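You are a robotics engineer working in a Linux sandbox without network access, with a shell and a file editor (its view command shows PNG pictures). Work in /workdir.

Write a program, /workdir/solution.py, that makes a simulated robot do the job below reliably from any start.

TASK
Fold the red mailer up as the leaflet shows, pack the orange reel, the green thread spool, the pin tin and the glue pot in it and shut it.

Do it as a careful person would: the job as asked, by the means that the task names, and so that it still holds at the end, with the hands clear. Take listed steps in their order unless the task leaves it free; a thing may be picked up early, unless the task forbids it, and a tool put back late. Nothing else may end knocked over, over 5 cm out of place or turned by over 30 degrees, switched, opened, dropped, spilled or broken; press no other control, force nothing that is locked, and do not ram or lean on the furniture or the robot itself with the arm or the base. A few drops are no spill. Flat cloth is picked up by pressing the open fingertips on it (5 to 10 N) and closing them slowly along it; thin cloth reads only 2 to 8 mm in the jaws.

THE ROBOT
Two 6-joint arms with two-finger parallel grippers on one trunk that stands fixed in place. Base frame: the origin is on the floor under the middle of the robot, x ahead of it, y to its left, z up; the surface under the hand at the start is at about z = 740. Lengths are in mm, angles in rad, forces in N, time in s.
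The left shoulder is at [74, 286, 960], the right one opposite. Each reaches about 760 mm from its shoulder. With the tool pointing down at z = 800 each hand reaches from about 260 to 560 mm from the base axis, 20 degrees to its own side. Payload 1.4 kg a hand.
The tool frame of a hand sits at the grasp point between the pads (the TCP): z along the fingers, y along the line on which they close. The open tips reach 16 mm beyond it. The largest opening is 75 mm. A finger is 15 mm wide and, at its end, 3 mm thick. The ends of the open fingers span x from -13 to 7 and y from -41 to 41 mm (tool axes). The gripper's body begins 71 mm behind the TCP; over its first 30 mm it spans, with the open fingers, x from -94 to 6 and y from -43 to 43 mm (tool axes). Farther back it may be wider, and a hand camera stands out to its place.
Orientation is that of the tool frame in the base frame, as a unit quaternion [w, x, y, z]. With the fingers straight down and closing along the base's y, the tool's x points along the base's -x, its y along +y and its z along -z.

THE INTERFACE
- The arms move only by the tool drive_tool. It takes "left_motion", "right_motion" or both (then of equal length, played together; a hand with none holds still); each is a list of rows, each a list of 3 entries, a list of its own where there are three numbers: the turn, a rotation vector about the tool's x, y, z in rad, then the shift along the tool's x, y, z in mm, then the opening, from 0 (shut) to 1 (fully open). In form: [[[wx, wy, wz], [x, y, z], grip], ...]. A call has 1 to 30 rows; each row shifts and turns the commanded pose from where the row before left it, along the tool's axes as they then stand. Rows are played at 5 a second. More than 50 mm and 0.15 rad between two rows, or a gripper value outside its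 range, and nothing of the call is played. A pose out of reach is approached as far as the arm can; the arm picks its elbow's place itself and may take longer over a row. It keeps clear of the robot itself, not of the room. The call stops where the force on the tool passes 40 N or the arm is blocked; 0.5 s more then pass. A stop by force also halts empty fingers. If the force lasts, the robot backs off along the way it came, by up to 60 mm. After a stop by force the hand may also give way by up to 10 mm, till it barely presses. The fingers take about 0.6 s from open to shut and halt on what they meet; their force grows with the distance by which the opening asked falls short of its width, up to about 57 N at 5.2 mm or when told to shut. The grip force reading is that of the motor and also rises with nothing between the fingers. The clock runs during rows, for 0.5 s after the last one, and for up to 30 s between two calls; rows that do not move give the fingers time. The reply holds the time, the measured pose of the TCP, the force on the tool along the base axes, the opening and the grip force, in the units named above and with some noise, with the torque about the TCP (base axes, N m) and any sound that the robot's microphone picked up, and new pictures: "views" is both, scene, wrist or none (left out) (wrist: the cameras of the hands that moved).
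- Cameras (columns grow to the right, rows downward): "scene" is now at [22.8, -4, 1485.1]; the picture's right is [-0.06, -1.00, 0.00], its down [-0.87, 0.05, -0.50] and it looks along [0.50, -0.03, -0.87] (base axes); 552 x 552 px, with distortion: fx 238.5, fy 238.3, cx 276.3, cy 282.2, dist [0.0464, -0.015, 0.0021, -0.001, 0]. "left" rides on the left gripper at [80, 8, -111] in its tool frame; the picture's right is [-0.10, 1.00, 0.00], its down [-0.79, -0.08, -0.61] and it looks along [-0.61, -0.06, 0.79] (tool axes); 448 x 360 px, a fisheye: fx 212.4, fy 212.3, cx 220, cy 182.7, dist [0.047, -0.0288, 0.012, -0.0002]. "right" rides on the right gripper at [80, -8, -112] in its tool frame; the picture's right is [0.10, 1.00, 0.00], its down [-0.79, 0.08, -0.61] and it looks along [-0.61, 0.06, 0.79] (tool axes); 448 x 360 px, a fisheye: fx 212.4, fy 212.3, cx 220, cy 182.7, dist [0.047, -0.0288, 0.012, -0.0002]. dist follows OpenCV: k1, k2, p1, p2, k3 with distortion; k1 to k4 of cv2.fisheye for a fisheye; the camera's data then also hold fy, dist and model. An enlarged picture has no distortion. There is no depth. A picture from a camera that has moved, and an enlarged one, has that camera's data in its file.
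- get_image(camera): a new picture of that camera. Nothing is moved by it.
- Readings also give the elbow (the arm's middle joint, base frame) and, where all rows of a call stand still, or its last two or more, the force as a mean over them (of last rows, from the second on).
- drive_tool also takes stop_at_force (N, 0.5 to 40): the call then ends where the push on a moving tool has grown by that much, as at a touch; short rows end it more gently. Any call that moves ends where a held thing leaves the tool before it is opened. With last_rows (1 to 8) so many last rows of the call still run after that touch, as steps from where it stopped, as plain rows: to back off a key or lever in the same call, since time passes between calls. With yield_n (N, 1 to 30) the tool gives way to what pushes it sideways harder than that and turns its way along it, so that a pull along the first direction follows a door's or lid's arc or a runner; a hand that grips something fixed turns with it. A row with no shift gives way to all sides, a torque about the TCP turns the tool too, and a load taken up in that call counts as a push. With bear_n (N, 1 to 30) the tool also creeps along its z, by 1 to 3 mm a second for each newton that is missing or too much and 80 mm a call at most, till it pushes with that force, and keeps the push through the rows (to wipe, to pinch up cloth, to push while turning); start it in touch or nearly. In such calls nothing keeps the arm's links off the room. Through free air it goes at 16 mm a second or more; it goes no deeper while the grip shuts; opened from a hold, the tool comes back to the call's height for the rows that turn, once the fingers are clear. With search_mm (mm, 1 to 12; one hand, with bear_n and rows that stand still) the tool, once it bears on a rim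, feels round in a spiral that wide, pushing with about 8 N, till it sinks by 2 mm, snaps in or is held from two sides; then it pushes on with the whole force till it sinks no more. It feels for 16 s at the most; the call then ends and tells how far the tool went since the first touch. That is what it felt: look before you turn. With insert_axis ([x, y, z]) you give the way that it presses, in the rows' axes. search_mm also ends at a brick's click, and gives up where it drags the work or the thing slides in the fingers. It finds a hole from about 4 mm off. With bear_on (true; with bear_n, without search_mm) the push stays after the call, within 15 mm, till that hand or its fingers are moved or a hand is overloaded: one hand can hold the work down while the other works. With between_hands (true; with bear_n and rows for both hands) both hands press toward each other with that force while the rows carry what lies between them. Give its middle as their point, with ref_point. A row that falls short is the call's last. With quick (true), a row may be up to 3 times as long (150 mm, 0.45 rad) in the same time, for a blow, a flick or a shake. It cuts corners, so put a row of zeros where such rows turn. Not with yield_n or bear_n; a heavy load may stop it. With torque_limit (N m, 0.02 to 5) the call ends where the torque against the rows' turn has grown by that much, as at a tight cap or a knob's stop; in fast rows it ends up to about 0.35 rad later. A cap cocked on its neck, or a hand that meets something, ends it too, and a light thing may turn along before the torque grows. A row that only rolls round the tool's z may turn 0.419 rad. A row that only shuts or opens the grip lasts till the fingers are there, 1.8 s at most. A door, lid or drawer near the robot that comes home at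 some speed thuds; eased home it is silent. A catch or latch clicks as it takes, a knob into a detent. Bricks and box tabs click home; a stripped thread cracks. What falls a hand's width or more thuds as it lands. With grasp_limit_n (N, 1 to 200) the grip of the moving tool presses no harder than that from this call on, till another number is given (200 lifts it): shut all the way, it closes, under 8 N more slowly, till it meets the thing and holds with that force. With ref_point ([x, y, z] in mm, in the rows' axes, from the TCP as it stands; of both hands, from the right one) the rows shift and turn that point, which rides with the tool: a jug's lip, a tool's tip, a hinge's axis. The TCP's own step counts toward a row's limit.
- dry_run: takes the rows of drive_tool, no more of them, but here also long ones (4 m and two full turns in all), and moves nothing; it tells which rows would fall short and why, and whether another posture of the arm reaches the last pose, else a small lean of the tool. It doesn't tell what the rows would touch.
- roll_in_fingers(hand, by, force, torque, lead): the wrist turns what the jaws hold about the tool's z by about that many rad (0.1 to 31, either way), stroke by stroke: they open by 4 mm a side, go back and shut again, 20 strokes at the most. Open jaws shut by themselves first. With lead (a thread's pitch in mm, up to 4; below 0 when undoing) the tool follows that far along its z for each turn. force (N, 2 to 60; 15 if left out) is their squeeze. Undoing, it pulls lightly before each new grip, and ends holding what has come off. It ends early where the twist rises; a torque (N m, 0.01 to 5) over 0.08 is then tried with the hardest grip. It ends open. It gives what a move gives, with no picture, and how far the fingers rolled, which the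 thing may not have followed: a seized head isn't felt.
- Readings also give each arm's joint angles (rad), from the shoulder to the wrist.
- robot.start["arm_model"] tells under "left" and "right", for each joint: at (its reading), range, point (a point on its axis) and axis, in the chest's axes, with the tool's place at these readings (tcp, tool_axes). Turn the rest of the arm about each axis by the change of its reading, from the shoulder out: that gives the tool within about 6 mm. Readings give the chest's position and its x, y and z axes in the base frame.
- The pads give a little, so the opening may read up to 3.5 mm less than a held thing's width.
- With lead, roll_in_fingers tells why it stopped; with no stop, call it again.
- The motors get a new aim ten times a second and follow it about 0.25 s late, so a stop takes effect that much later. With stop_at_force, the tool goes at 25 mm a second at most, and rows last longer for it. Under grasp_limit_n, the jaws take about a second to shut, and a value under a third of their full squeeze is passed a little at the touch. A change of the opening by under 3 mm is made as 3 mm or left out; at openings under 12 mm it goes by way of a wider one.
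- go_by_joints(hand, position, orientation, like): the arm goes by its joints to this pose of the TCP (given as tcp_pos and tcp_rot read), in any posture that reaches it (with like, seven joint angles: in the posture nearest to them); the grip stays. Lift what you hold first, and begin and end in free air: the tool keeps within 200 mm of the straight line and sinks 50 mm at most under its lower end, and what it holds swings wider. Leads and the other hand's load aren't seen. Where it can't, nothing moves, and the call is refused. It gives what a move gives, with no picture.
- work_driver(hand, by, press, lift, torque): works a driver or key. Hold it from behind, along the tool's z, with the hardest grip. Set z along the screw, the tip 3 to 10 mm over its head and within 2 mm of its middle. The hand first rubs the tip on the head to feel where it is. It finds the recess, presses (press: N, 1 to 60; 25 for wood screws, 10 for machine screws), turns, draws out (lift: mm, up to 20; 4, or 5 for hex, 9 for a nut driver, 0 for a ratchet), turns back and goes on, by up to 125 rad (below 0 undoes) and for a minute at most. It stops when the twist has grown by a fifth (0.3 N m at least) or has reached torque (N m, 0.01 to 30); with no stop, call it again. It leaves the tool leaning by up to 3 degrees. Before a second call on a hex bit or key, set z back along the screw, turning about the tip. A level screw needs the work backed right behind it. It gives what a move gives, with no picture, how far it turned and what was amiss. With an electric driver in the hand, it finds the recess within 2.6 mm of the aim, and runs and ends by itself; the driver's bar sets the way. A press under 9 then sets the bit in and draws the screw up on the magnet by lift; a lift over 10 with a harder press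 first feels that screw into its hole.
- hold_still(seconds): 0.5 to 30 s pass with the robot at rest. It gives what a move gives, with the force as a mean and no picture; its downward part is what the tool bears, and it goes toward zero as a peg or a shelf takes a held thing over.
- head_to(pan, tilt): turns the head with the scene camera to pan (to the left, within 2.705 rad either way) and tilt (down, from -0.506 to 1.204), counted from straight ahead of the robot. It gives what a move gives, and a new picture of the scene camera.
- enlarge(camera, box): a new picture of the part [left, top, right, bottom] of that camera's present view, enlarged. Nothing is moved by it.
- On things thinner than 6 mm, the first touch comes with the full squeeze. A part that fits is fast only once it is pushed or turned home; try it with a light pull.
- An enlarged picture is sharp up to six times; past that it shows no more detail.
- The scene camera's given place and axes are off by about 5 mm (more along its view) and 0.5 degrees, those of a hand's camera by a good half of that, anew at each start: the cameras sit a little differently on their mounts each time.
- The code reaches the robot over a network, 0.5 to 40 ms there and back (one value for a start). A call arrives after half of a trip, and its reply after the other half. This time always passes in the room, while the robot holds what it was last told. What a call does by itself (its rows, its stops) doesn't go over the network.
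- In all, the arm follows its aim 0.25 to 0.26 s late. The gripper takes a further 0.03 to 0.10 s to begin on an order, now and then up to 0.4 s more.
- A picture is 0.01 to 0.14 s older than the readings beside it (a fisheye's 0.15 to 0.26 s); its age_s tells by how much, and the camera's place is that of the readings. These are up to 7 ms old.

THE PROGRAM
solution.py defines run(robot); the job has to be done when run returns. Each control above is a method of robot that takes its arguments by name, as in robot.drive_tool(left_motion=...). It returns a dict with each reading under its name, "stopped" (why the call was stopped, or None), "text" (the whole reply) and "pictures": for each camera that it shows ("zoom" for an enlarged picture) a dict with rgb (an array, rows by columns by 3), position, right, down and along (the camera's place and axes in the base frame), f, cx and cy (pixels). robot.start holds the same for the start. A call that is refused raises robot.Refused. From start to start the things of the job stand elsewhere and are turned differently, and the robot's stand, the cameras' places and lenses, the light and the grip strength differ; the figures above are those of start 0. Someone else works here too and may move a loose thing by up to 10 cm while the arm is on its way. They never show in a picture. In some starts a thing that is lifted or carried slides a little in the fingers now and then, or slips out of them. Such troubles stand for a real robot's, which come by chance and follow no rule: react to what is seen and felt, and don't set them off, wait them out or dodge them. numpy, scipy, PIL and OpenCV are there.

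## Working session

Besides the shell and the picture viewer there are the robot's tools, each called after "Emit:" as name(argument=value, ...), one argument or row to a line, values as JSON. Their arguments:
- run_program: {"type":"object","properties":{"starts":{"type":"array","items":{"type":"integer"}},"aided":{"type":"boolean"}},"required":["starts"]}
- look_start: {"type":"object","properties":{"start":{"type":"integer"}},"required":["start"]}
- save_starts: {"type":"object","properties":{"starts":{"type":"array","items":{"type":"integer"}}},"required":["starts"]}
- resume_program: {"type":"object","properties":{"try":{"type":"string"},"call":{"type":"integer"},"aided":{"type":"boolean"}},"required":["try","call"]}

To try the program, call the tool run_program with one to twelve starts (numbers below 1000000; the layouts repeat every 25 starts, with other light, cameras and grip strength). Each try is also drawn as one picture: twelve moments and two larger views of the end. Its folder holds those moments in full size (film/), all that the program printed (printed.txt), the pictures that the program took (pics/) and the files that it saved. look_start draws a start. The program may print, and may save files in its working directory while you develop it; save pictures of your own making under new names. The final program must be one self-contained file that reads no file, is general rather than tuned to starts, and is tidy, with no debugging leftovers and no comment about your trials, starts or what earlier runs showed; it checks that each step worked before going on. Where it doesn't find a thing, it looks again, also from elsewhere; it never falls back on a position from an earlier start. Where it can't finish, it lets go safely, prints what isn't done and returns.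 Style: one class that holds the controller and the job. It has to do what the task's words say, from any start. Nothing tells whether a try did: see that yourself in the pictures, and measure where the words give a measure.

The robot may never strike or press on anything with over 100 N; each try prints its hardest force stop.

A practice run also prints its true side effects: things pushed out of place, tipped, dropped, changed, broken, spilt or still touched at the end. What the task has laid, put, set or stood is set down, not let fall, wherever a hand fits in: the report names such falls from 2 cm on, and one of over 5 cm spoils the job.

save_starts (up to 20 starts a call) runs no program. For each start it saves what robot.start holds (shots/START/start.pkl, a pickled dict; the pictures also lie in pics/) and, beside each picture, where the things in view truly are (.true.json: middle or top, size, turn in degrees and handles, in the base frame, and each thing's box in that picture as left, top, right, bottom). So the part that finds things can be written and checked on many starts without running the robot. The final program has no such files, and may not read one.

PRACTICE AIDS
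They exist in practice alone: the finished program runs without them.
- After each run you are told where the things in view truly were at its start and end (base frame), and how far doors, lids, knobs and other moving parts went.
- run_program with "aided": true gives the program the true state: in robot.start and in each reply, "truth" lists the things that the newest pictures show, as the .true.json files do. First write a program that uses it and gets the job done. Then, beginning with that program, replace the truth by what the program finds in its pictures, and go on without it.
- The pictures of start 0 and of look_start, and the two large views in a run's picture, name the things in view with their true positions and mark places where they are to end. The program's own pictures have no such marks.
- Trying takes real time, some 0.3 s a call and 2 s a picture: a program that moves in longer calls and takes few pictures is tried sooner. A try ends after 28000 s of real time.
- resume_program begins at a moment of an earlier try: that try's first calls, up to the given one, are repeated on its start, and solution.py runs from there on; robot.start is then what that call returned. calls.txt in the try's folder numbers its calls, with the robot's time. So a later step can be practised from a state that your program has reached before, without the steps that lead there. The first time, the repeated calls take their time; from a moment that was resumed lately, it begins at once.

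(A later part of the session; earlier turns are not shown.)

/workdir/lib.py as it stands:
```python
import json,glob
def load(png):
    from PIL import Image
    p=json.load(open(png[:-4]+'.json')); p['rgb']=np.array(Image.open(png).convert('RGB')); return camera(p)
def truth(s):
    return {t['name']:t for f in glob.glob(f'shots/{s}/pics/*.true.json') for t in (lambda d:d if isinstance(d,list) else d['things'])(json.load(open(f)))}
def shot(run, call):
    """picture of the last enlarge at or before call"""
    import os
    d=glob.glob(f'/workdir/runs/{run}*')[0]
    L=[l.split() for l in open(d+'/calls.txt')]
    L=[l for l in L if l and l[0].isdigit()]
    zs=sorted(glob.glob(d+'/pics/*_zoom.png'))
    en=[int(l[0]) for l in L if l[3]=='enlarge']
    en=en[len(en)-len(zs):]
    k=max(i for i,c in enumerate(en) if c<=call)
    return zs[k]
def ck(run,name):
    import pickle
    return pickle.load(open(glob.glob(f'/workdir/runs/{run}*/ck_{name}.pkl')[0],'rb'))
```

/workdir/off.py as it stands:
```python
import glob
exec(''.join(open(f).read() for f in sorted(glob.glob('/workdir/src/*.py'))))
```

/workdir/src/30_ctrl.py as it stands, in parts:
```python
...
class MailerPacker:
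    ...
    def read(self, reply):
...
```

```bash
cd /workdir && cat dry.py; python3 - <<'EOF'
exec(open('/workdir/off.py').read()); exec(open('/workdir/lib.py').read())
from PIL import Image
a=Image.open(shot('074_start20',52)).resize((500,500)); b=Image.open(sorted(glob.glob('runs/074_start20/pics/*scene.png'))[-1]).resize((500,500))
c=Image.open(sorted(glob.glob('runs/074_start0/pics/*scene.png'))[-1]).resize((500,500))
W=Image.new('RGB',(1500,500)); W.paste(a,(0,0)); W.paste(b,(500,0)); W.paste(c,(1000,0)); W.save('pics/m1.png')
EOF
```

```text
exec(open('/workdir/off.py').read())
import inspect
from scipy.spatial import cKDTree
def slab(sections, n=6):
    """sections: (z, x0, x1, y0, y1); surface samples"""
    pts=[]
    for a,b in zip(sections,sections[1:]):
        for t in np.linspace(0,1,int(abs(b[0]-a[0])/n)+2):
            z,x0,x1,y0,y1=np.array(a)+t*(np.array(b)-np.array(a))
            xs=np.linspace(x0,x1,int((x1-x0)/n)+2); ys=np.linspace(y0,y1,int(abs(y1-y0)/n)+2)
            pts+=[(x,y,z) for x in xs for y in (y0,y1)]+[(x,y,z) for y in ys for x in (x0,x1)]
    return np.array(pts)
FING=np.vstack([slab([(16,-3,7,0,3),(0,-13,7,0,6),(-30,-45,7,0,10),(-60,-85,6,0,8)]),slab([(0,-8,4,0,6),(-55,-30,4,0,36),(-70,-30,4,0,36)])])
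BODY=slab([(-71,-94,6,-43,43),(-101,-94,6,-43,43)],8)
CAM=np.vstack([slab([(-105,72,100,-20,20),(-135,72,100,-20,20)],8),np.linspace((-20,0,-125),(70,0,-115),12)])
def rod(a,b,r):
    d=(b-a)/np.linalg.norm(b-a); u=np.cross(d,[.3,.5,.81]); u/=np.linalg.norm(u); v=np.cross(d,u)
    t=np.linspace(0,2*np.pi,20,False)
    return (np.linspace(a,b,int(np.linalg.norm(b-a)/12)+2)[:,None]+r*(np.cos(t)[:,None]*u+np.sin(t)[:,None]*v)).reshape(-1,3)
def hull(hand,goal):
    q,m=joints_for(hand,tcp_of(goal),goal.tool); tcp,tool,P,A=chain(hand,q); tcp,tool=tcp_of(goal),goal.tool
    f=np.vstack([(FING+[0,goal.opening/2,0])*[1,s,1] for s in (1,-1)])
    W=lambda p:p@tool.T+tcp
    return m,q,{'finger':W(f[f[:,2]<-8]),'body':W(BODY),'cam':W(CAM),
      'wrist':np.vstack([rod(W(np.array([-44,0,-101.])),P[4],30),rod(P[4]-38*A[4]*SIDE[hand],P[4]+98*A[4]*SIDE[hand],33),rod(P[3]+20*A[4]*SIDE[hand],P[4]+70*A[4]*SIDE[hand],25),rod(P[3]-40*A[3],P[3]+40*A[3],34)]),'fore':rod(P[2],P[3],36)}
def gaps(pts,pose,folds):
    out={}
    for name,(axes,origin) in panel_frames(pose,folds).items():
        l=(pts-origin)@axes; o=cv2.convexHull(PANELS[name][2].astype('f4'))[:,0]; e=np.roll(o,-1,0)-o
        n=e[:,::-1]*[1,-1]/np.linalg.norm(e,axis=1,keepdims=True); n*=-np.sign(((o.mean(0)-o)*n).sum(1))[:,None]
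        d=np.maximum((l[:,:2]@n.T-(o*n).sum(1)).max(1),0)
        out[name]=np.hypot(d,np.maximum(np.abs(l[:,2]-1.5)-1.5,0)).min()
    out['table']=pts[:,2].min()-TABLE
    return out
def nm(k): return k if isinstance(k,str) else k[0]+'+-'[k[1]<0]
class Dry(MailerPacker):
    limit=8; skip=('floor',)
    def __init__(s,pose,**folds):
        s.reply={h+"_gripper_force":0 for h in HANDS}; s.calls=0; s.truth={}; s.heard=''; s.table_edge=300
        s.arms={h:SimpleNamespace(model=SimpleNamespace(seat=np.eye(3),shift=np.zeros(3)),goal=s.parked(h),width=3,adrift=False,force=np.zeros(3)) for h in HANDS}
        s.pose=np.array(pose,float); s.folds=dict(FLAT)
        for k in s.folds:
            n=(k if isinstance(k,str) else k[0]).split()[-1]
            if n in folds: s.folds[k]=folds[n]
    def log(s,*a): pass
    def told(s,*a): return ''
    def survey(s,*a,**k): return True
    def peek(s,*a): pass
    def where(s,*a): pass
    def checkpoint(s,*a): pass
    def call(s,*a,**k): return {'text':''}
    def fingertip(s,h,finger=0):
        g=s.arms[h].goal; return tcp_of(g)+g.tool@[0,finger*g.opening/2,TIP]
    def polar(s,*a,**k): return 45,58
    def check(s,h,g,worst):
        m,q,parts=hull(h,g)
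        if m<worst.get(h[0]+'m',(9,))[0]: worst[h[0]+'m']=(m,int(np.minimum(q-JOINT_MIN,JOINT_MAX-q).argmin())+1)
        for p,pts in parts.items():
            for k,d in gaps(pts,s.pose,s.folds).items():
                if d<(s.limit if not s.swinging else 22) and k not in s.skip: key=f'{h[0]}.{p}/{nm(k)}'; worst[key]=min(worst.get(key,99),round(d))
        return np.vstack(list(parts.values()))
    def play(s,paths,rest=1,**o):
        worst={}; s.swinging=inspect.stack()[1].function=='swing'
        for goals in zip(*paths.values()):
            for h,g in zip(paths,goals): s.arms[h].goal=g
            P={h:s.check(h,s.arms[h].goal,worst if h in paths else {}) for h in HANDS}
            d=cKDTree(P['left']).query(P['right'],distance_upper_bound=30)[0].min()
            if d<25: worst['arms']=min(worst.get('arms',99),round(d))
        fr=[f for f in inspect.stack()[1:] if f.function not in ('move','swing','play','land','rise','stand_back','follow')][0]
        ms={k:f'{v[0]:.2f}(j{v[1]})' for k,v in worst.items() if k in('lm','rm') and v[0]<0.1}
        rest={k:v for k,v in worst.items() if k not in('lm','rm')}
        if ms or rest: print(fr.function,fr.lineno,inspect.stack()[1].function,ms or '',str(rest).replace("'",''))
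        return True
import itertools
def search(j,hand,states,grid,skip=(),top=6,need=0.15):
    """states(**p) yields (goal, folds-update); prints the best parameter sets by least clearance"""
    res=[]
    for vals in itertools.product(*grid.values()):
        p=dict(zip(grid,vals)); S=list(states(**p)); m=min(joints_for(hand,tcp_of(g),g.tool)[1] for g,_ in S)
        if m<need: continue
        w=(99,'')
        for i,(g,f) in enumerate(S):
            parts=hull(hand,g)[2]; parts.pop('fore')
            for n,pts in parts.items():
                for k,d in gaps(pts,j.pose,{**j.folds,**f}).items():
                    if (n,k) not in skip and d<w[0]: w=(d,f'{n}/{nm(k)}@{i}')
            if len(res)>top and w[0]<res[top][0]: break
        res.append((round(float(w[0]),1),round(float(m),2),w[1],p)); res.sort(key=lambda r:-r[0])
    for r in res[:top]: print(r)

def overlay(png,items,out='/workdir/pics/m1.png',zoom=2):
    import json; from PIL import Image
    p=json.load(open(png[:-4]+'.json')); p['rgb']=np.array(Image.open(png).convert('RGB')); v=camera(p)
    im=cv2.resize((255*(p['rgb']/255)**.6).astype('u1'),None,fx=zoom,fy=zoom)
    for h,g in items:
        for c,pts in zip([(255,255,0),(0,255,0),(0,255,255),(255,0,255),(0,0,255)],hull(h,g)[2].values()):
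            for u in project(v,pts)[::2]*zoom: cv2.circle(im,tuple(u.astype(int).tolist()),1,c,-1)
    Image.fromarray(im).save(out)
```

View /workdir/pics/m1.png

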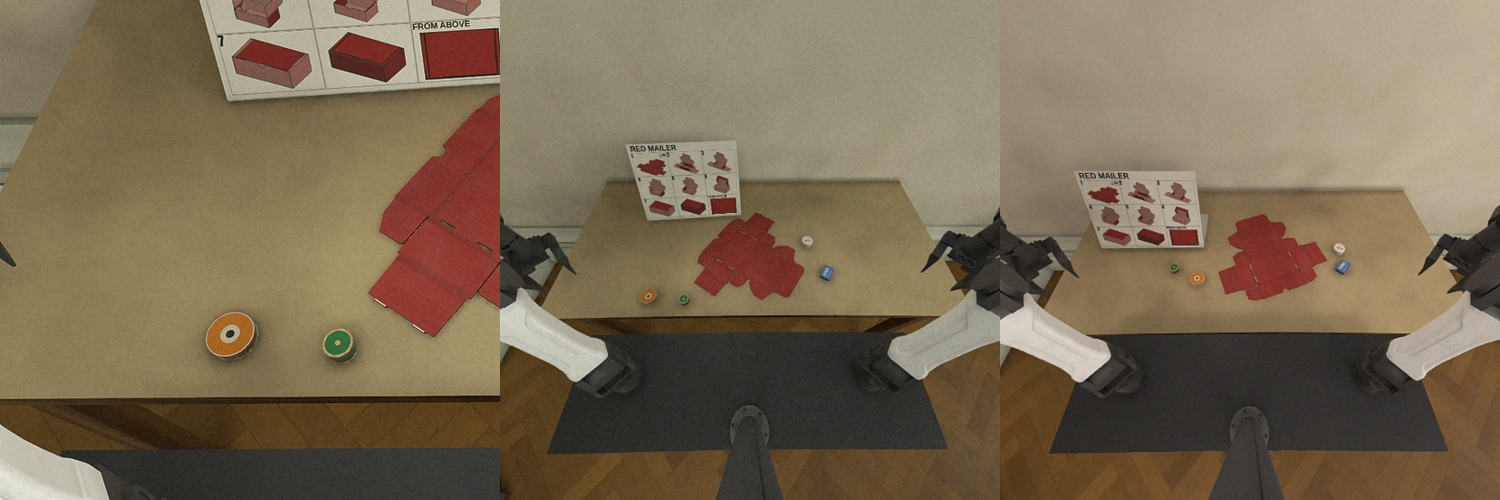

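```bash
cd /workdir && wc -l src/* && cat mk.sh && cat src/00_head.py src/05_box.py src/10_geom.py
```

```text
   40 src/00_head.py
   61 src/05_box.py
  142 src/10_geom.py
  195 src/20_vis.py
   51 src/25_find.py
  204 src/30_ctrl.py
  193 src/40_see.py
  128 src/50_blank.py
  307 src/60_fold.py
  239 src/70_items.py
   91 src/80_shut.py
   54 src/99_run.py
 1705 total
#!/bin/bash
# ./mk.sh [checkpoint.pkl|-] [extra python line] [experiment.py]: builds solution.py from src/
cd /workdir
cat src/*.py $3 > solution.py
echo "$2" >> solution.py
if [ -n "$1" ] && [ "$1" != - ]; then python3 -c "
import base64,zlib,pickle,sys
b=open('$1','rb').read(); open('solution.py','a').write('\nSTATE=%r\n'%base64.b64encode(zlib.compress(b))); print('resume at call',pickle.loads(b)['calls'])"; fi
python3 -c "import ast;ast.parse(open('/workdir/solution.py').read())"
python3 -m pyflakes solution.py 2>/dev/null | head
"""Fold the red mailer, pack the four things in it and shut it.

Lengths are in mm, forces in N and angles in degrees, but for joint angles (rad).
The box frame lies on the table under the middle of the mailer's floor: y points to the lid, z up.
"""
import re
from functools import partial
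from itertools import takewhile
from types import SimpleNamespace

import cv2
import numpy as np
from scipy.optimize import least_squares
from scipy.spatial.transform import Rotation
import pickle, json  #DBG
np.set_printoptions(precision=1, suppress=True, linewidth=200)  #DBG

TABLE = 740.0
HANDS = ('left', 'right')
SIDE = {'left': 1, 'right': -1}
OTHER = {'left': 'right', 'right': 'left'}
TIP = 16.0
OPEN = 75.0

# The arm: joint ranges, and how its soft joints differ from their commands and their readings.
JOINT_MIN = np.array([-2.583, -1.536, 0.035, -1.536, 0.035, -2.059])
JOINT_MAX = np.array([3.019, 2.059, 3.054, 1.536, 3.107, 2.059])
STIFFNESS = np.array([80.0, 80.0, 80.0, 10.0, 10.0, 10.0])
FRICTION = np.array([4.5, 5.0, 16.0, 21.0, 17.5, 13.5]) / 1000
LOAD_FRICTION = np.array([0.0, 2.3, 0.0, 0.0, 0.0, 0.0]) / 1000
DROOP = np.array([0.0, 3.0, 4.0, -1.0, 0.0, 0.0]) / 1000
BACKLASH = np.radians([0.16, 0.1, 0.05, 0.2, 0.2, 0.23])
FLEX = np.radians([0.0, 0.04, 0.07, 0.05, 0.0, 0.0])
# How far off each calibrated figure may be: joint zeros, the arm's seat (shift, turn), the camera's mount (shift, turn).
ARM_SPREAD = np.r_[np.radians([0.6, 0.8, 0.6, 3, 2.5, 2.5]), [3] * 3, [0.006] * 3, [4] * 3, [0.005] * 3]
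NEUTRAL = np.array([0.0, 0.6, 1.5, 1.04, 1.57, 0.0])
CAMERA = np.array([80.0, 0.0, -111.0])
TRUNK_CORNER = np.array([185.0, 0.0, 875.0])
APEX = np.array([5.0, 39.4, TIP])

CARD = 3.0


def mirrored(half):
    return half + [(-x, y) for x, y in half[::-1] if x]


def blank_panels():
    """The panels of the flat blank, each with its parent, the foot of its hinge and its outline."""
    flap = [(76.5, 225.2), (76.5, 260), (74.1, 269), (67.5, 275.6), (58.5, 278)]
    panels = {'floor': (None, None, mirrored([(93.3, -56.5), (93.3, 56.5)])),
              'front': ('floor', (0, -56.5), mirrored([(0, -104), (7.8, -107), (11, -115), (90, -115), (90, -56.5)])),
              'back': ('floor', (0, 56.5), mirrored([(90, 56.5), (90, 115.8)])),
              'lid': ('back', (0, 115.8), mirrored([(82, 115.8), (82, 225.2)])),
              'flap': ('lid', (0, 225.2), mirrored(flap))}
    ear = [(90, 59), (140, 59), (142.5, 62.5), (142.5, 97), (118, 111.5), (90, 113)]
    wing = [(82, 116), (100, 124), (116, 140), (126, 156), (132, 167), (132, 201), (82, 219)]
    for side in (1, -1):
        for name, parent, hinge, outline in (
                ('front ear', 'front', 89.9, [(x, -y) for x, y in ear[::-1]]),
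                ('back ear', 'back', 89.9, ear),
                ('wing', 'lid', 82, wing),
                ('outer', 'floor', 93.3, [(93.3, -57.7), (152.2, -57.7), (152.2, 57.7), (93.3, 57.7)]),
                ('top', ('outer', side), 152.2, [(152.2, -54), (159, -54), (159, 54), (152.2, 54)]),
                ('inner', ('top', side), 159, [(159, -53.7), (217, -51), (217, 51), (159, 53.7)])):
            panels[name, side] = parent, (side * hinge, 0), [(side * x, y) for x, y in outline[::side]]
    return {name: (parent, hinge, np.array(outline, float)) for name, (parent, hinge, outline) in panels.items()}


PANELS = blank_panels()
FLAT = {name: 0.0 for name in PANELS if name != 'floor'}
EARS = [(ear, side) for ear in ('front ear', 'back ear') for side in (1, -1)]
MIDDLE = np.array([0.0, 57.0, 0.0])

# Notches in the flat blank's outline: where a fingertip sits, and from where it gets there. Two that face each other
# make a cage, in which the blank has to follow the fingertips.
EAR_ROOT, THUMB_CUT = [(-148, -63, 0), (-157, -72, 0)], [(0, -109, 0), (0, -124, 0)]
WING_ROOT, FLAP_ROOT = [(103, 119, 0), (121, 125, 0)], [(83, 227, 0), (91, 236, 0)]
CAGES = [np.array(pair[::order]) * [side, 1, 1] for side in (1, -1) for order in (1, -1) for pair in (
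    (EAR_ROOT, np.negative(EAR_ROOT)), (EAR_ROOT, WING_ROOT), (EAR_ROOT, FLAP_ROOT), (THUMB_CUT, WING_ROOT),
    (np.multiply(WING_ROOT, [-1, 1, 1]), WING_ROOT))]

# The poses (x, y, yaw) in which the mailer is worked on.
LID_RIGHT, LID_AWAY = np.array([400.0, 30.0, 180.0]), np.array([410.0, 0.0, -90.0])

# Places (x, y toward the hand's side, height) and leans (heading toward that side, tilt) to calibrate from.
VIEWPOINTS = [(360, 200, 150, 0, 0), (400, 240, 90, -90, 18), (330, 150, 100, -40, 30), (440, 130, 90, 0, 22),
              (300, 70, 110, -90, 5), (390, 110, 80, -90, 38), (290, 240, 90, 20, 12), (380, 60, 130, -50, 15)]


# What is to be packed, in this order. Each has a size, and a least and a most warmth, yellowness and lightness.
# The hand holds it with this tilt and its tips that far past the middle, lowers it into the box at entry (out, ahead)
# and sets it down at spot; then it is shoved sideways till it is stowed that far out.
ITEMS = [dict(name='pin tin', size=(56, 38, 17), least=(-1, -1.5, -1.5), most=(-0.12, -0.33, 1),
              tilt=33, past=17, entry=(8, -24), spot=(16, -24), stowed=43),
         dict(name='orange reel', size=(54, 54, 16), least=(0.13, 0.08, -1.2), most=(0.8, 1.5, 1),
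              tilt=44, past=5, entry=(16, 20), spot=(-14, 26), stowed=-44),
         dict(name='glue pot', size=(44, 44, 26), least=(-0.2, -0.32, -0.7), most=(0.06, -0.075, 2),
              tilt=44, past=5, entry=(-20, 22), spot=(-20, 29), stowed=-48),
         dict(name='green thread spool', size=(34, 34, 26), least=(-1.5, -0.12, -1.6), most=(-0.2, 0.6, 1),
              tilt=33, past=4, entry=(21, -14), spot=(21, -14), stowed=21)]

def turn(vector):
    """Rotation matrix of a rotation vector (rad)."""
    return cv2.Rodrigues(np.asarray(vector, float))[0]


def spin(degrees):
    return turn([0, 0, np.radians(degrees)])


def between(first, second):
    """Rotation vector that takes one frame to another, in the first one's axes."""
    return Rotation.from_matrix(first.T @ second).as_rotvec()


def wrap(degrees):
    return (degrees + 180) % 360 - 180


def pointing(heading, tilt, roll=0.0):
    """Tool frame whose fingers point down, lean by tilt toward heading and are rolled about themselves."""
    return spin(heading) @ turn([0, -np.radians(tilt), 0]) @ np.diag([-1.0, 1.0, -1.0]) @ spin(roll)


def chain(hand, q):
    """TCP, tool frame, and a point and the axis of each joint."""
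    side = SIDE[hand]
    frame = turn([0, 0, -side * q[0]])
    across = frame[:, 1]
    points = [np.array([60.0, 300.0 * side, 960.0])]
    points.append(points[0] + 20 * frame[:, 0])
    for pitch, link in ((q[1], [0, 0, 264]), (q[2] - np.pi / 2, [245, 0, 60]), (q[3], [74, 0, 0])):
        frame = frame @ turn([0, pitch, 0])
        points.append(points[-1] + frame @ link)
    points.append(points[-1])
    swing = side * frame[:, 2]
    frame = frame @ turn([0, 0, side * (q[4] - np.pi / 2)]) @ turn([-side * q[5], 0, 0])
    tool = np.column_stack([-frame[:, 2], frame[:, 1], frame[:, 0]])
    axes = np.array([[0, 0, -side], across, across, across, swing, -side * tool[:, 2]])
    return points[-1] + tool @ [44, 0, 166.3], tool, np.array(points), axes


def joints_for(hand, tcp, tool):
    """Joint angles for a tool pose, and by how much (rad) they keep within their ranges."""
    side = SIDE[hand]
    wrist = tcp - tool @ [44, 0, 166.3] - [60, 300 * side, 960]
    azimuth = np.arctan2(wrist[1], wrist[0])
    local = turn([0, 0, -azimuth]) @ tool
    pitch = np.arctan2(-local[2, 2], local[0, 2])
    swing = np.arcsin(np.clip(local[1, 2], -1, 1))
    across = (turn([0, pitch, 0]) @ turn([0, 0, swing])).T @ local[:, 1]
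    out = np.hypot(wrist[0], wrist[1]) - 20 - 74 * np.cos(pitch)
    up = wrist[2] + 74 * np.sin(pitch)
    upper, fore, span = 264.0, np.hypot(245, 60), np.hypot(out, up)
    cosine = (span ** 2 - upper ** 2 - fore ** 2) / (2 * upper * fore)
    bend = np.arccos(np.clip(cosine, -1, 1))
    shoulder = np.arctan2(out, up) - np.arctan2(fore * np.sin(bend), upper + fore * np.cos(bend))
    elbow = bend + np.arctan2(60, 245)
    q = np.array([-side * azimuth, shoulder, elbow, pitch - shoulder - elbow + np.pi / 2,
                  np.pi / 2 + side * swing, -side * np.arctan2(across[2], across[1])])
    off_trunk = (tcp + tool @ CAMERA - TRUNK_CORNER)[[0, 2]].max()
    margin = min((q - JOINT_MIN).min(), (JOINT_MAX - q).min(), 2 * (0.95 - cosine), off_trunk / 200)
    return np.clip(q, JOINT_MIN + 0.01, JOINT_MAX - 0.01), margin


def torques(hand, q, push=np.zeros(3)):
    """Joint torques (N m) of the arm's own weight, and of a push of the fingertips."""
    tcp, tool, points, axes = chain(hand, q)
    masses = (((points[1] + points[2]) / 2, 1.4, 2), ((points[2] + points[3]) / 2, 1.0, 3),
              (points[4], 0.85, 4), (tcp + tool @ [-44, 0, -90], 0.7, 6))
    weight = np.zeros(6)
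    for centre, mass, carriers in masses:
        weight[:carriers] += (np.cross(centre - points, [0, 0, -9.81 * mass]) * axes).sum(1)[:carriers]
    return weight / 1000, (np.cross(tcp + TIP * tool[:, 2] - points, push) * axes).sum(1) / 1000


def arm_model(hand, figures):
    """How an arm truly differs from its readings. The readings are about right at the neutral posture."""
    seat, shoulder = turn(figures[9:12]), np.array([60.0, 300.0 * SIDE[hand], 960.0])
    neutral = seat @ (chain(hand, NEUTRAL + figures[:6] + FLEX * torques(hand, NEUTRAL)[0])[0] - shoulder)
    return SimpleNamespace(zero=figures[:6], seat=seat, mount_shift=figures[12:15], mount_turn=turn(figures[15:]),
                           shift=chain(hand, NEUTRAL)[0] + figures[6:9] - neutral - seat @ shoulder)


def true_pose(hand, model, q, way, weight):
    """TCP and tool frame for read joint angles, after the joints last moved the given way."""
    tcp, tool = chain(hand, q + model.zero + FLEX * weight - BACKLASH * way)[:2]
    return model.seat @ tcp + model.shift, model.seat @ tool


def on_hand(view, pose, model):
    """A hand camera's view, with the camera where it truly sits in the tool frame."""
    tcp, tool = pose
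    return placed(view, tool.T @ (view.place - tcp) + model.mount_shift, model.mount_turn @ tool.T @ view.axes)


def stop(point, tool, opening=OPEN, push=(0, 0, 0), finger=0):
    """A waypoint: the place of the tips' middle (finger 0) or of the inner edge of one tip (+1, -1)."""
    return SimpleNamespace(point=np.asarray(point, float), tool=tool, opening=float(opening),
                           push=np.asarray(push, float), finger=finger)


def tcp_of(goal):
    return goal.point - goal.tool @ [0, goal.finger * goal.opening / 2, TIP]


def blend(first, second, share):
    start = tcp_of(first) + first.tool @ [0, second.finger * first.opening / 2, TIP]
    return stop(start + share * (second.point - start), first.tool @ turn(share * between(first.tool, second.tool)),
                first.opening + share * (second.opening - first.opening),
                first.push + share * (second.push - first.push), second.finger)


def panel_frames(pose, folds):
    """For each panel, the turn and shift that take it from the flat blank to its place in the base frame."""
    frames = {'floor': (spin(pose[2]), np.array([pose[0], pose[1], TABLE]))}
    for name, (parent, hinge, _) in PANELS.items():
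        if parent:
            fold = turn(np.radians(folds[name]) * np.sign([hinge[1], -hinge[0], 0]))
            axes, origin = frames[parent]
            pivot = np.array([*hinge, CARD / 2])
            frames[name] = axes @ fold, origin + axes @ (pivot - fold @ pivot)
    return frames



def on_table(pose, points):
    """Points of the box frame in the base frame, for a pose (x, y, yaw) of the mailer."""
    return np.asarray(points) @ spin(pose[2]).T + [pose[0], pose[1], TABLE]


def off_by(pose, target, tolerance):
    """Whether a pose differs from a target by more than the tolerance in x, y or yaw."""
    return np.abs(np.r_[target[:2] - pose[:2], wrap(target[2] - pose[2])] / tolerance).max() > 1


def slide_way(pose, target):
    """Poses, in small steps, that take the flat blank to a target, turning it about its middle."""
    first, last, turned = on_table(pose, MIDDLE), on_table(target, MIDDLE), wrap(target[2] - pose[2])
    shares = np.linspace(0, 1, 2 + int(max(np.linalg.norm(last - first) / 25, abs(turned) / 8)))
    return [np.r_[(first + share * (last - first) - spin(yaw) @ MIDDLE)[:2], yaw]
            for share, yaw in zip(shares, pose[2] + shares * turned)]
```

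```bash
cd /workdir && cat src/20_vis.py src/25_find.py
```

```text
def camera(picture):
    """A picture with its camera as the robot gives it."""
    left, _, right = np.linalg.svd(np.column_stack([picture['right'], picture['down'], picture['along']]))
    return SimpleNamespace(rgb=picture['rgb'], place=np.array(picture['position'], float), axes=left @ right,
                           focal=np.array([picture['f'], picture.get('fy', picture['f'])]),
                           centre=np.array([picture['cx'], picture['cy']]),
                           dist=picture.get('dist'), fisheye=picture.get('model') == 'fisheye')


def placed(view, place, axes):
    return SimpleNamespace(**{**vars(view), 'place': place, 'axes': axes})


def nudged(view, change):
    """The view with its camera shifted (mm) and turned (rad) along the base axes."""
    return placed(view, view.place + change[:3], turn(change[3:]) @ view.axes)


def project(view, points):
    local = (np.asarray(points, float) - view.place) @ view.axes
    if view.fisheye:
        radius = np.linalg.norm(local[..., :2], axis=-1, keepdims=True) + 1e-9
        angle = np.minimum(np.arctan2(radius, local[..., 2:]), 1.6)
        flat = local[..., :2] / radius * angle * np.polyval([*view.dist[::-1], 1], angle ** 2)
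    else:
        flat = local[..., :2] / np.maximum(local[..., 2:], 1)
        if view.dist is not None:
            k1, k2, p1, p2, k3 = view.dist
            square = (flat ** 2).sum(-1, keepdims=True)
            flat = flat * (np.polyval([k3, k2, k1, 1], square) + 2 * flat @ [[p2], [p1]]) + square * [p2, p1]
    return view.centre + view.focal * flat


def ray(view, pixels):
    """Directions in the base frame in which the pixels look."""
    flat = (np.asarray(pixels, float) - view.centre) / view.focal
    if view.fisheye:
        radius = angle = np.linalg.norm(flat, axis=-1, keepdims=True) + 1e-9
        for _ in range(6):
            angle = radius / np.polyval([*view.dist[::-1], 1], angle ** 2)
        return np.concatenate([flat / radius * np.sin(angle), np.cos(angle)], -1) @ view.axes.T
    for _ in range(1 if view.dist is None else 6):
        way = np.concatenate([flat, np.ones_like(flat[..., :1])], -1) @ view.axes.T
        flat = flat - (project(view, view.place + 100 * way) - pixels) / view.focal
    return way


def on_level(view, pixels, height):
    """The points at this height over the table that the pixels show."""
    way = ray(view, pixels)
    return view.place + way * (TABLE + height - view.place[2]) / np.minimum(way[..., 2:], -1e-6)


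def sample(image, pixels):
    return cv2.remap(image, pixels[..., 0].astype('f4'), pixels[..., 1].astype('f4'), cv2.INTER_LINEAR)


def colours(view):
    """Warmth (log red/green), yellowness (log green/blue) and lightness of each pixel, less those of the table."""
    red, green, blue = np.log(cv2.GaussianBlur(view.rgb.astype('f4'), (0, 0), 0.7) + 2).transpose(2, 0, 1)
    tones = np.dstack([red - green, green - blue, green])
    table = (tones[..., 0] < 0.42) & (tones[..., 1] > 0.17) & (tones[..., 1] < 0.55) & (green > 3.5)
    tones -= np.median(tones[table], 0) if table.sum() > 500 else np.array([0.13, 0.32, 4.8], 'f4')
    view.tones = tones
    view.card = tones[..., 0] - 0.5 * tones[..., 1] > 0.4
    view.bare = ~view.card & (tones[..., 1] > -0.13) & (tones[..., 2] > -0.9)
    view.table = cv2.inRange(tones, (-0.1, -0.08, -0.8), (0.12, 0.14, 0.5)) > 0
    return view


def card_outline(spacing=5.0):
    """Points along the edges of every panel, on both faces, each with a second point a little further along."""
    edges = {}
    for name, (_, _, outline) in PANELS.items():
        pairs = []
        for first, second in zip(outline, np.roll(outline, -1, 0)):
            length = np.linalg.norm(second - first)
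            way = (second - first) / length
            for distance in np.linspace(3, length - 3, int(length / spacing)) if length > 12 else []:
                pairs += [[[*(first + (distance + ahead) * way), z] for ahead in (0, 1)] for z in (0, CARD)]
        edges[name] = np.array(pairs)
    return edges


EDGES = card_outline()


def edge_points(pose, folds):
    return np.vstack([EDGES[name] @ axes.T + origin for name, (axes, origin) in panel_frames(pose, folds).items()])


def corners(pose, folds, heights=(0, CARD)):
    """The corners of each panel's faces in the base frame."""
    return [np.insert(PANELS[name][2], 2, z, 1) @ axes.T + origin
            for name, (axes, origin) in panel_frames(pose, folds).items() for z in heights]


def silhouette(view, pose, folds, scale=1.0):
    """The mailer as it would show in the view, drawn at the given scale."""
    mask = np.zeros([int(size * scale) for size in view.rgb.shape[:2]], 'u1')
    faces = corners(pose, folds)
    if view.fisheye:
        faces = [np.linspace(face, np.roll(face, -1, 0), 6, False, axis=1).reshape(-1, 3) for face in faces]
    pixels = np.round(8 * (scale * (project(view, np.vstack(faces)) + 0.5) - 0.5)).astype('i4')
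    for face in np.split(pixels, np.cumsum([len(face) for face in faces])[:-1]):
        cv2.fillPoly(mask, [face], 1, shift=3)
    return mask


def rim_points(view, pose, folds):
    """Which edge points lie on the silhouette's rim; their pixels and outward normals."""
    pairs = project(view, edge_points(pose, folds))
    pixels, along = pairs[:, 0], pairs[:, 1] - pairs[:, 0]
    normals = along[:, ::-1] * [1, -1] / (np.linalg.norm(along, axis=1, keepdims=True) + 1e-9)
    mask = silhouette(view, pose, folds).astype('f4')
    cover = sample(mask, pixels[:, None] + np.array([[-6], [-2.5], [2.5], [6]]) * normals[:, None])
    behind, ahead = cover[:, :2].mean(1), cover[:, 2:].mean(1)
    normals *= np.sign(behind - ahead)[:, None]
    twin = np.arange(len(pixels)) ^ 1
    chosen = (np.abs(behind - ahead) > 0.95) & (((pixels - pixels[twin]) * normals).sum(1) >= 0)
    return chosen, pixels[chosen], normals[chosen]


def find_edges(view, pixels, normals, reach):
    """Where card turns to bare table along these normals, and along which of them it does."""
    steps = np.arange(-reach - 4, reach + 4.01, 0.5)
    lines = pixels[:, None] + steps[None, :, None] * normals[:, None]
    card, bare = sample(view.card.astype('f4'), lines), sample(view.bare.astype('f4'), lines)
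    light = sample(np.exp(view.tones[..., 2]), lines)
    rise = np.maximum(light[:, 5:-3] - light[:, 3:-5], 0)
    score = rise * (card[:, :-8] > 0.5) * (bare[:, 8:] > 0.5) * np.exp(-0.5 * (steps[4:-4] / reach) ** 2)
    weight = rise ** 2 * (np.abs(np.arange(rise.shape[1]) - score.argmax(1)[:, None]) <= 3) + 1e-9
    return pixels + (weight @ steps[4:-4] / weight.sum(1))[:, None] * normals, score.max(1) > 0


def fit_rim(scene_of, spread, reaches):
    """Changes, each about its spread at most, that lay the mailer's rim on the picture's.

    scene_of(changes) gives the view, the pose and the folds. Also tells how many rim points fit, and their share.
    """
    change = np.zeros(len(spread))
    for reach in reaches:
        view, pose, folds = scene_of(change)
        chosen, pixels, normals = rim_points(view, pose, folds)
        if len(pixels) == 0:
            return change, 0, 0.0
        edges, found = find_edges(view, pixels, normals, reach)

        def misfit(trial):
            view, pose, folds = scene_of(trial)
            offsets = (project(view, edge_points(pose, folds)[chosen, 0]) - edges) * normals
            return np.r_[offsets[found].sum(1), trial / spread]

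        result = least_squares(misfit, change, loss='soft_l1', f_scale=max(0.5, reach / 8), x_scale=spread,
                               max_nfev=8)
        change = result.x
    close = (np.abs(result.fun[:-len(spread)]) < 1.5).sum()
    return change, close, close / max(found.sum(), 1)


def find_apex(view, guess):
    """The top of the dark fingertip near a pixel of an enlarged hand picture."""
    left, top = np.maximum(guess.astype(int) - 45, 0)
    patch = cv2.GaussianBlur(view.rgb[top:top + 100, left:left + 90, 0].astype('f4'), (0, 0), 0.8)
    dark, light = np.percentile(patch[-15:], 10), np.percentile(patch[:40], 15)
    finger = cv2.morphologyEx((patch < (dark + light) / 2).astype('u1'), cv2.MORPH_OPEN,
                              cv2.getStructuringElement(cv2.MORPH_ELLIPSE, (5, 5)))
    _, labels, stats, _ = cv2.connectedComponentsWithStats(finger)
    if light < 1.4 * dark or len(stats) < 2:
        return None
    rows, columns = np.nonzero(labels == 1 + stats[1:, cv2.CC_STAT_AREA].argmax())
    return np.array([left + columns[rows <= rows.min() + 3].mean(), top + rows.min()]) if rows.min() > 2 else None


def cut_edges(view, pose, folds, name):
    """Pixels of those cut edges of a panel that face the camera."""
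    axes, origin = panel_frames(pose, folds)[name]
    edges = EDGES[name] @ axes.T + origin
    middles = (edges[::2, 0] + edges[1::2, 0]) / 2
    outward, sight = np.cross(edges[::2, 1] - edges[::2, 0], axes[:, 2]), view.place - middles
    facing = (outward * sight).sum(1) / np.linalg.norm(sight, axis=1)
    return project(view, middles[facing > min(0.6, facing.max() - 0.1)])


def fold_angle(view, pose, folds, name, angles):
    """The angle at which a panel's pale cut edges and its outline best match the view, and how pale those edges are."""
    lines = cv2.morphologyEx(view.tones @ np.array([1, -0.5, 0], 'f4'), cv2.MORPH_BLACKHAT, np.ones((13, 13), 'u1'))
    evidence = cv2.resize(view.card.astype('f4') - view.bare, None, fx=0.5, fy=0.5, interpolation=cv2.INTER_AREA)
    states = [{**folds, name: angle} for angle in angles]
    pale = np.array([sample(lines, cut_edges(view, pose, state, name)[None]).mean() for state in states])
    overlap = np.array([(silhouette(view, pose, state, 0.5) * evidence).sum() for state in states])
    best = np.argmax(pale + 40 * overlap / np.abs(overlap).max())
    return angles[best], pale[best]



def table_grid(middle, half, spacing, height=0.0):
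    """Points of a level grid; its columns run along x and its rows along y."""
    x, y = (np.arange(centre - size, centre + size, spacing) for centre, size in zip(middle, half))
    return np.stack(np.meshgrid(x, y, [TABLE + height]), -1)[:, :, 0]


def laid_on(grid, view, mask):
    return (sample(mask.astype('f4'), project(view, grid)) > 0.5).astype('u1')


def shape_of(view, size, centre, yaw):
    """The outline that a round or an oblong thing casts, in this view, on the level of its middle."""
    angles = np.radians(np.arange(0, 360, 15))
    plan = np.column_stack([np.cos(angles), np.sin(angles), 0 * angles])
    plan = (plan if size[0] == size[1] else np.sign(plan.round(3))) * size / 2
    points = np.vstack([plan @ spin(yaw).T + centre + [0, 0, end * size[2] / 2] for end in (1, -1)]) - view.place
    return cv2.convexHull((view.place + points * (centre[2] - view.place[2]) / points[:, 2:])[:, :2].astype('f4'))


def likeness(first, second):
    shared = cv2.intersectConvexConvex(first, second)[0]
    return shared / (cv2.contourArea(first) + cv2.contourArea(second) - shared)


def centroid(polygon):
    moments = cv2.moments(polygon)
    return np.array([moments['m10'], moments['m01']]) / moments['m00']


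def spot_item(view, item, middle, half, spacing):
    """The patch of an item's colour, lying on table or card, that is most like it: likeness, centre and yaw."""
    grid = table_grid(middle, half, spacing, item.size[2] / 2)
    mask = laid_on(grid, view, cv2.inRange(view.tones, item.least, item.most) * ~view.card > 0)
    mask = cv2.morphologyEx(mask, cv2.MORPH_OPEN, np.ones((3, 3), 'u1'))
    mask = cv2.morphologyEx(mask, cv2.MORPH_CLOSE, np.ones((2 * int(4.5 / spacing) + 1,) * 2, 'u1'))
    _, labels, stats, _ = cv2.connectedComponentsWithStats(mask)
    areas = stats[:, cv2.CC_STAT_AREA] * spacing ** 2
    ground = (view.table | view.card).astype('f4')
    found = [(0.0, None, 0.0)]
    for label in 1 + np.flatnonzero(np.abs(np.log(areas[1:] / (item.size[0] * item.size[1]))) < 1.4):
        outline = cv2.convexHull(grid[labels == label][:, :2].astype('f4'))
        seen = np.r_[centroid(outline), grid[0, 0, 2]]
        around = np.concatenate([seen + scale * np.insert(outline - seen[:2], 2, 0, -1) for scale in (1.5, 1.8)])
        if areas[label] < 0.6 * cv2.contourArea(outline) or sample(ground, project(view, around)).mean() < 0.35:
            continue
        centre = seen + [*(seen[:2] - centroid(shape_of(view, item.size, seen, 0))), 0]
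        found += [(likeness(outline, shape_of(view, item.size, centre, yaw)), centre, yaw)
                  for yaw in ([0] if item.size[0] == item.size[1] else range(-90, 90, 2))]
    return max(found, key=lambda entry: entry[0])
```

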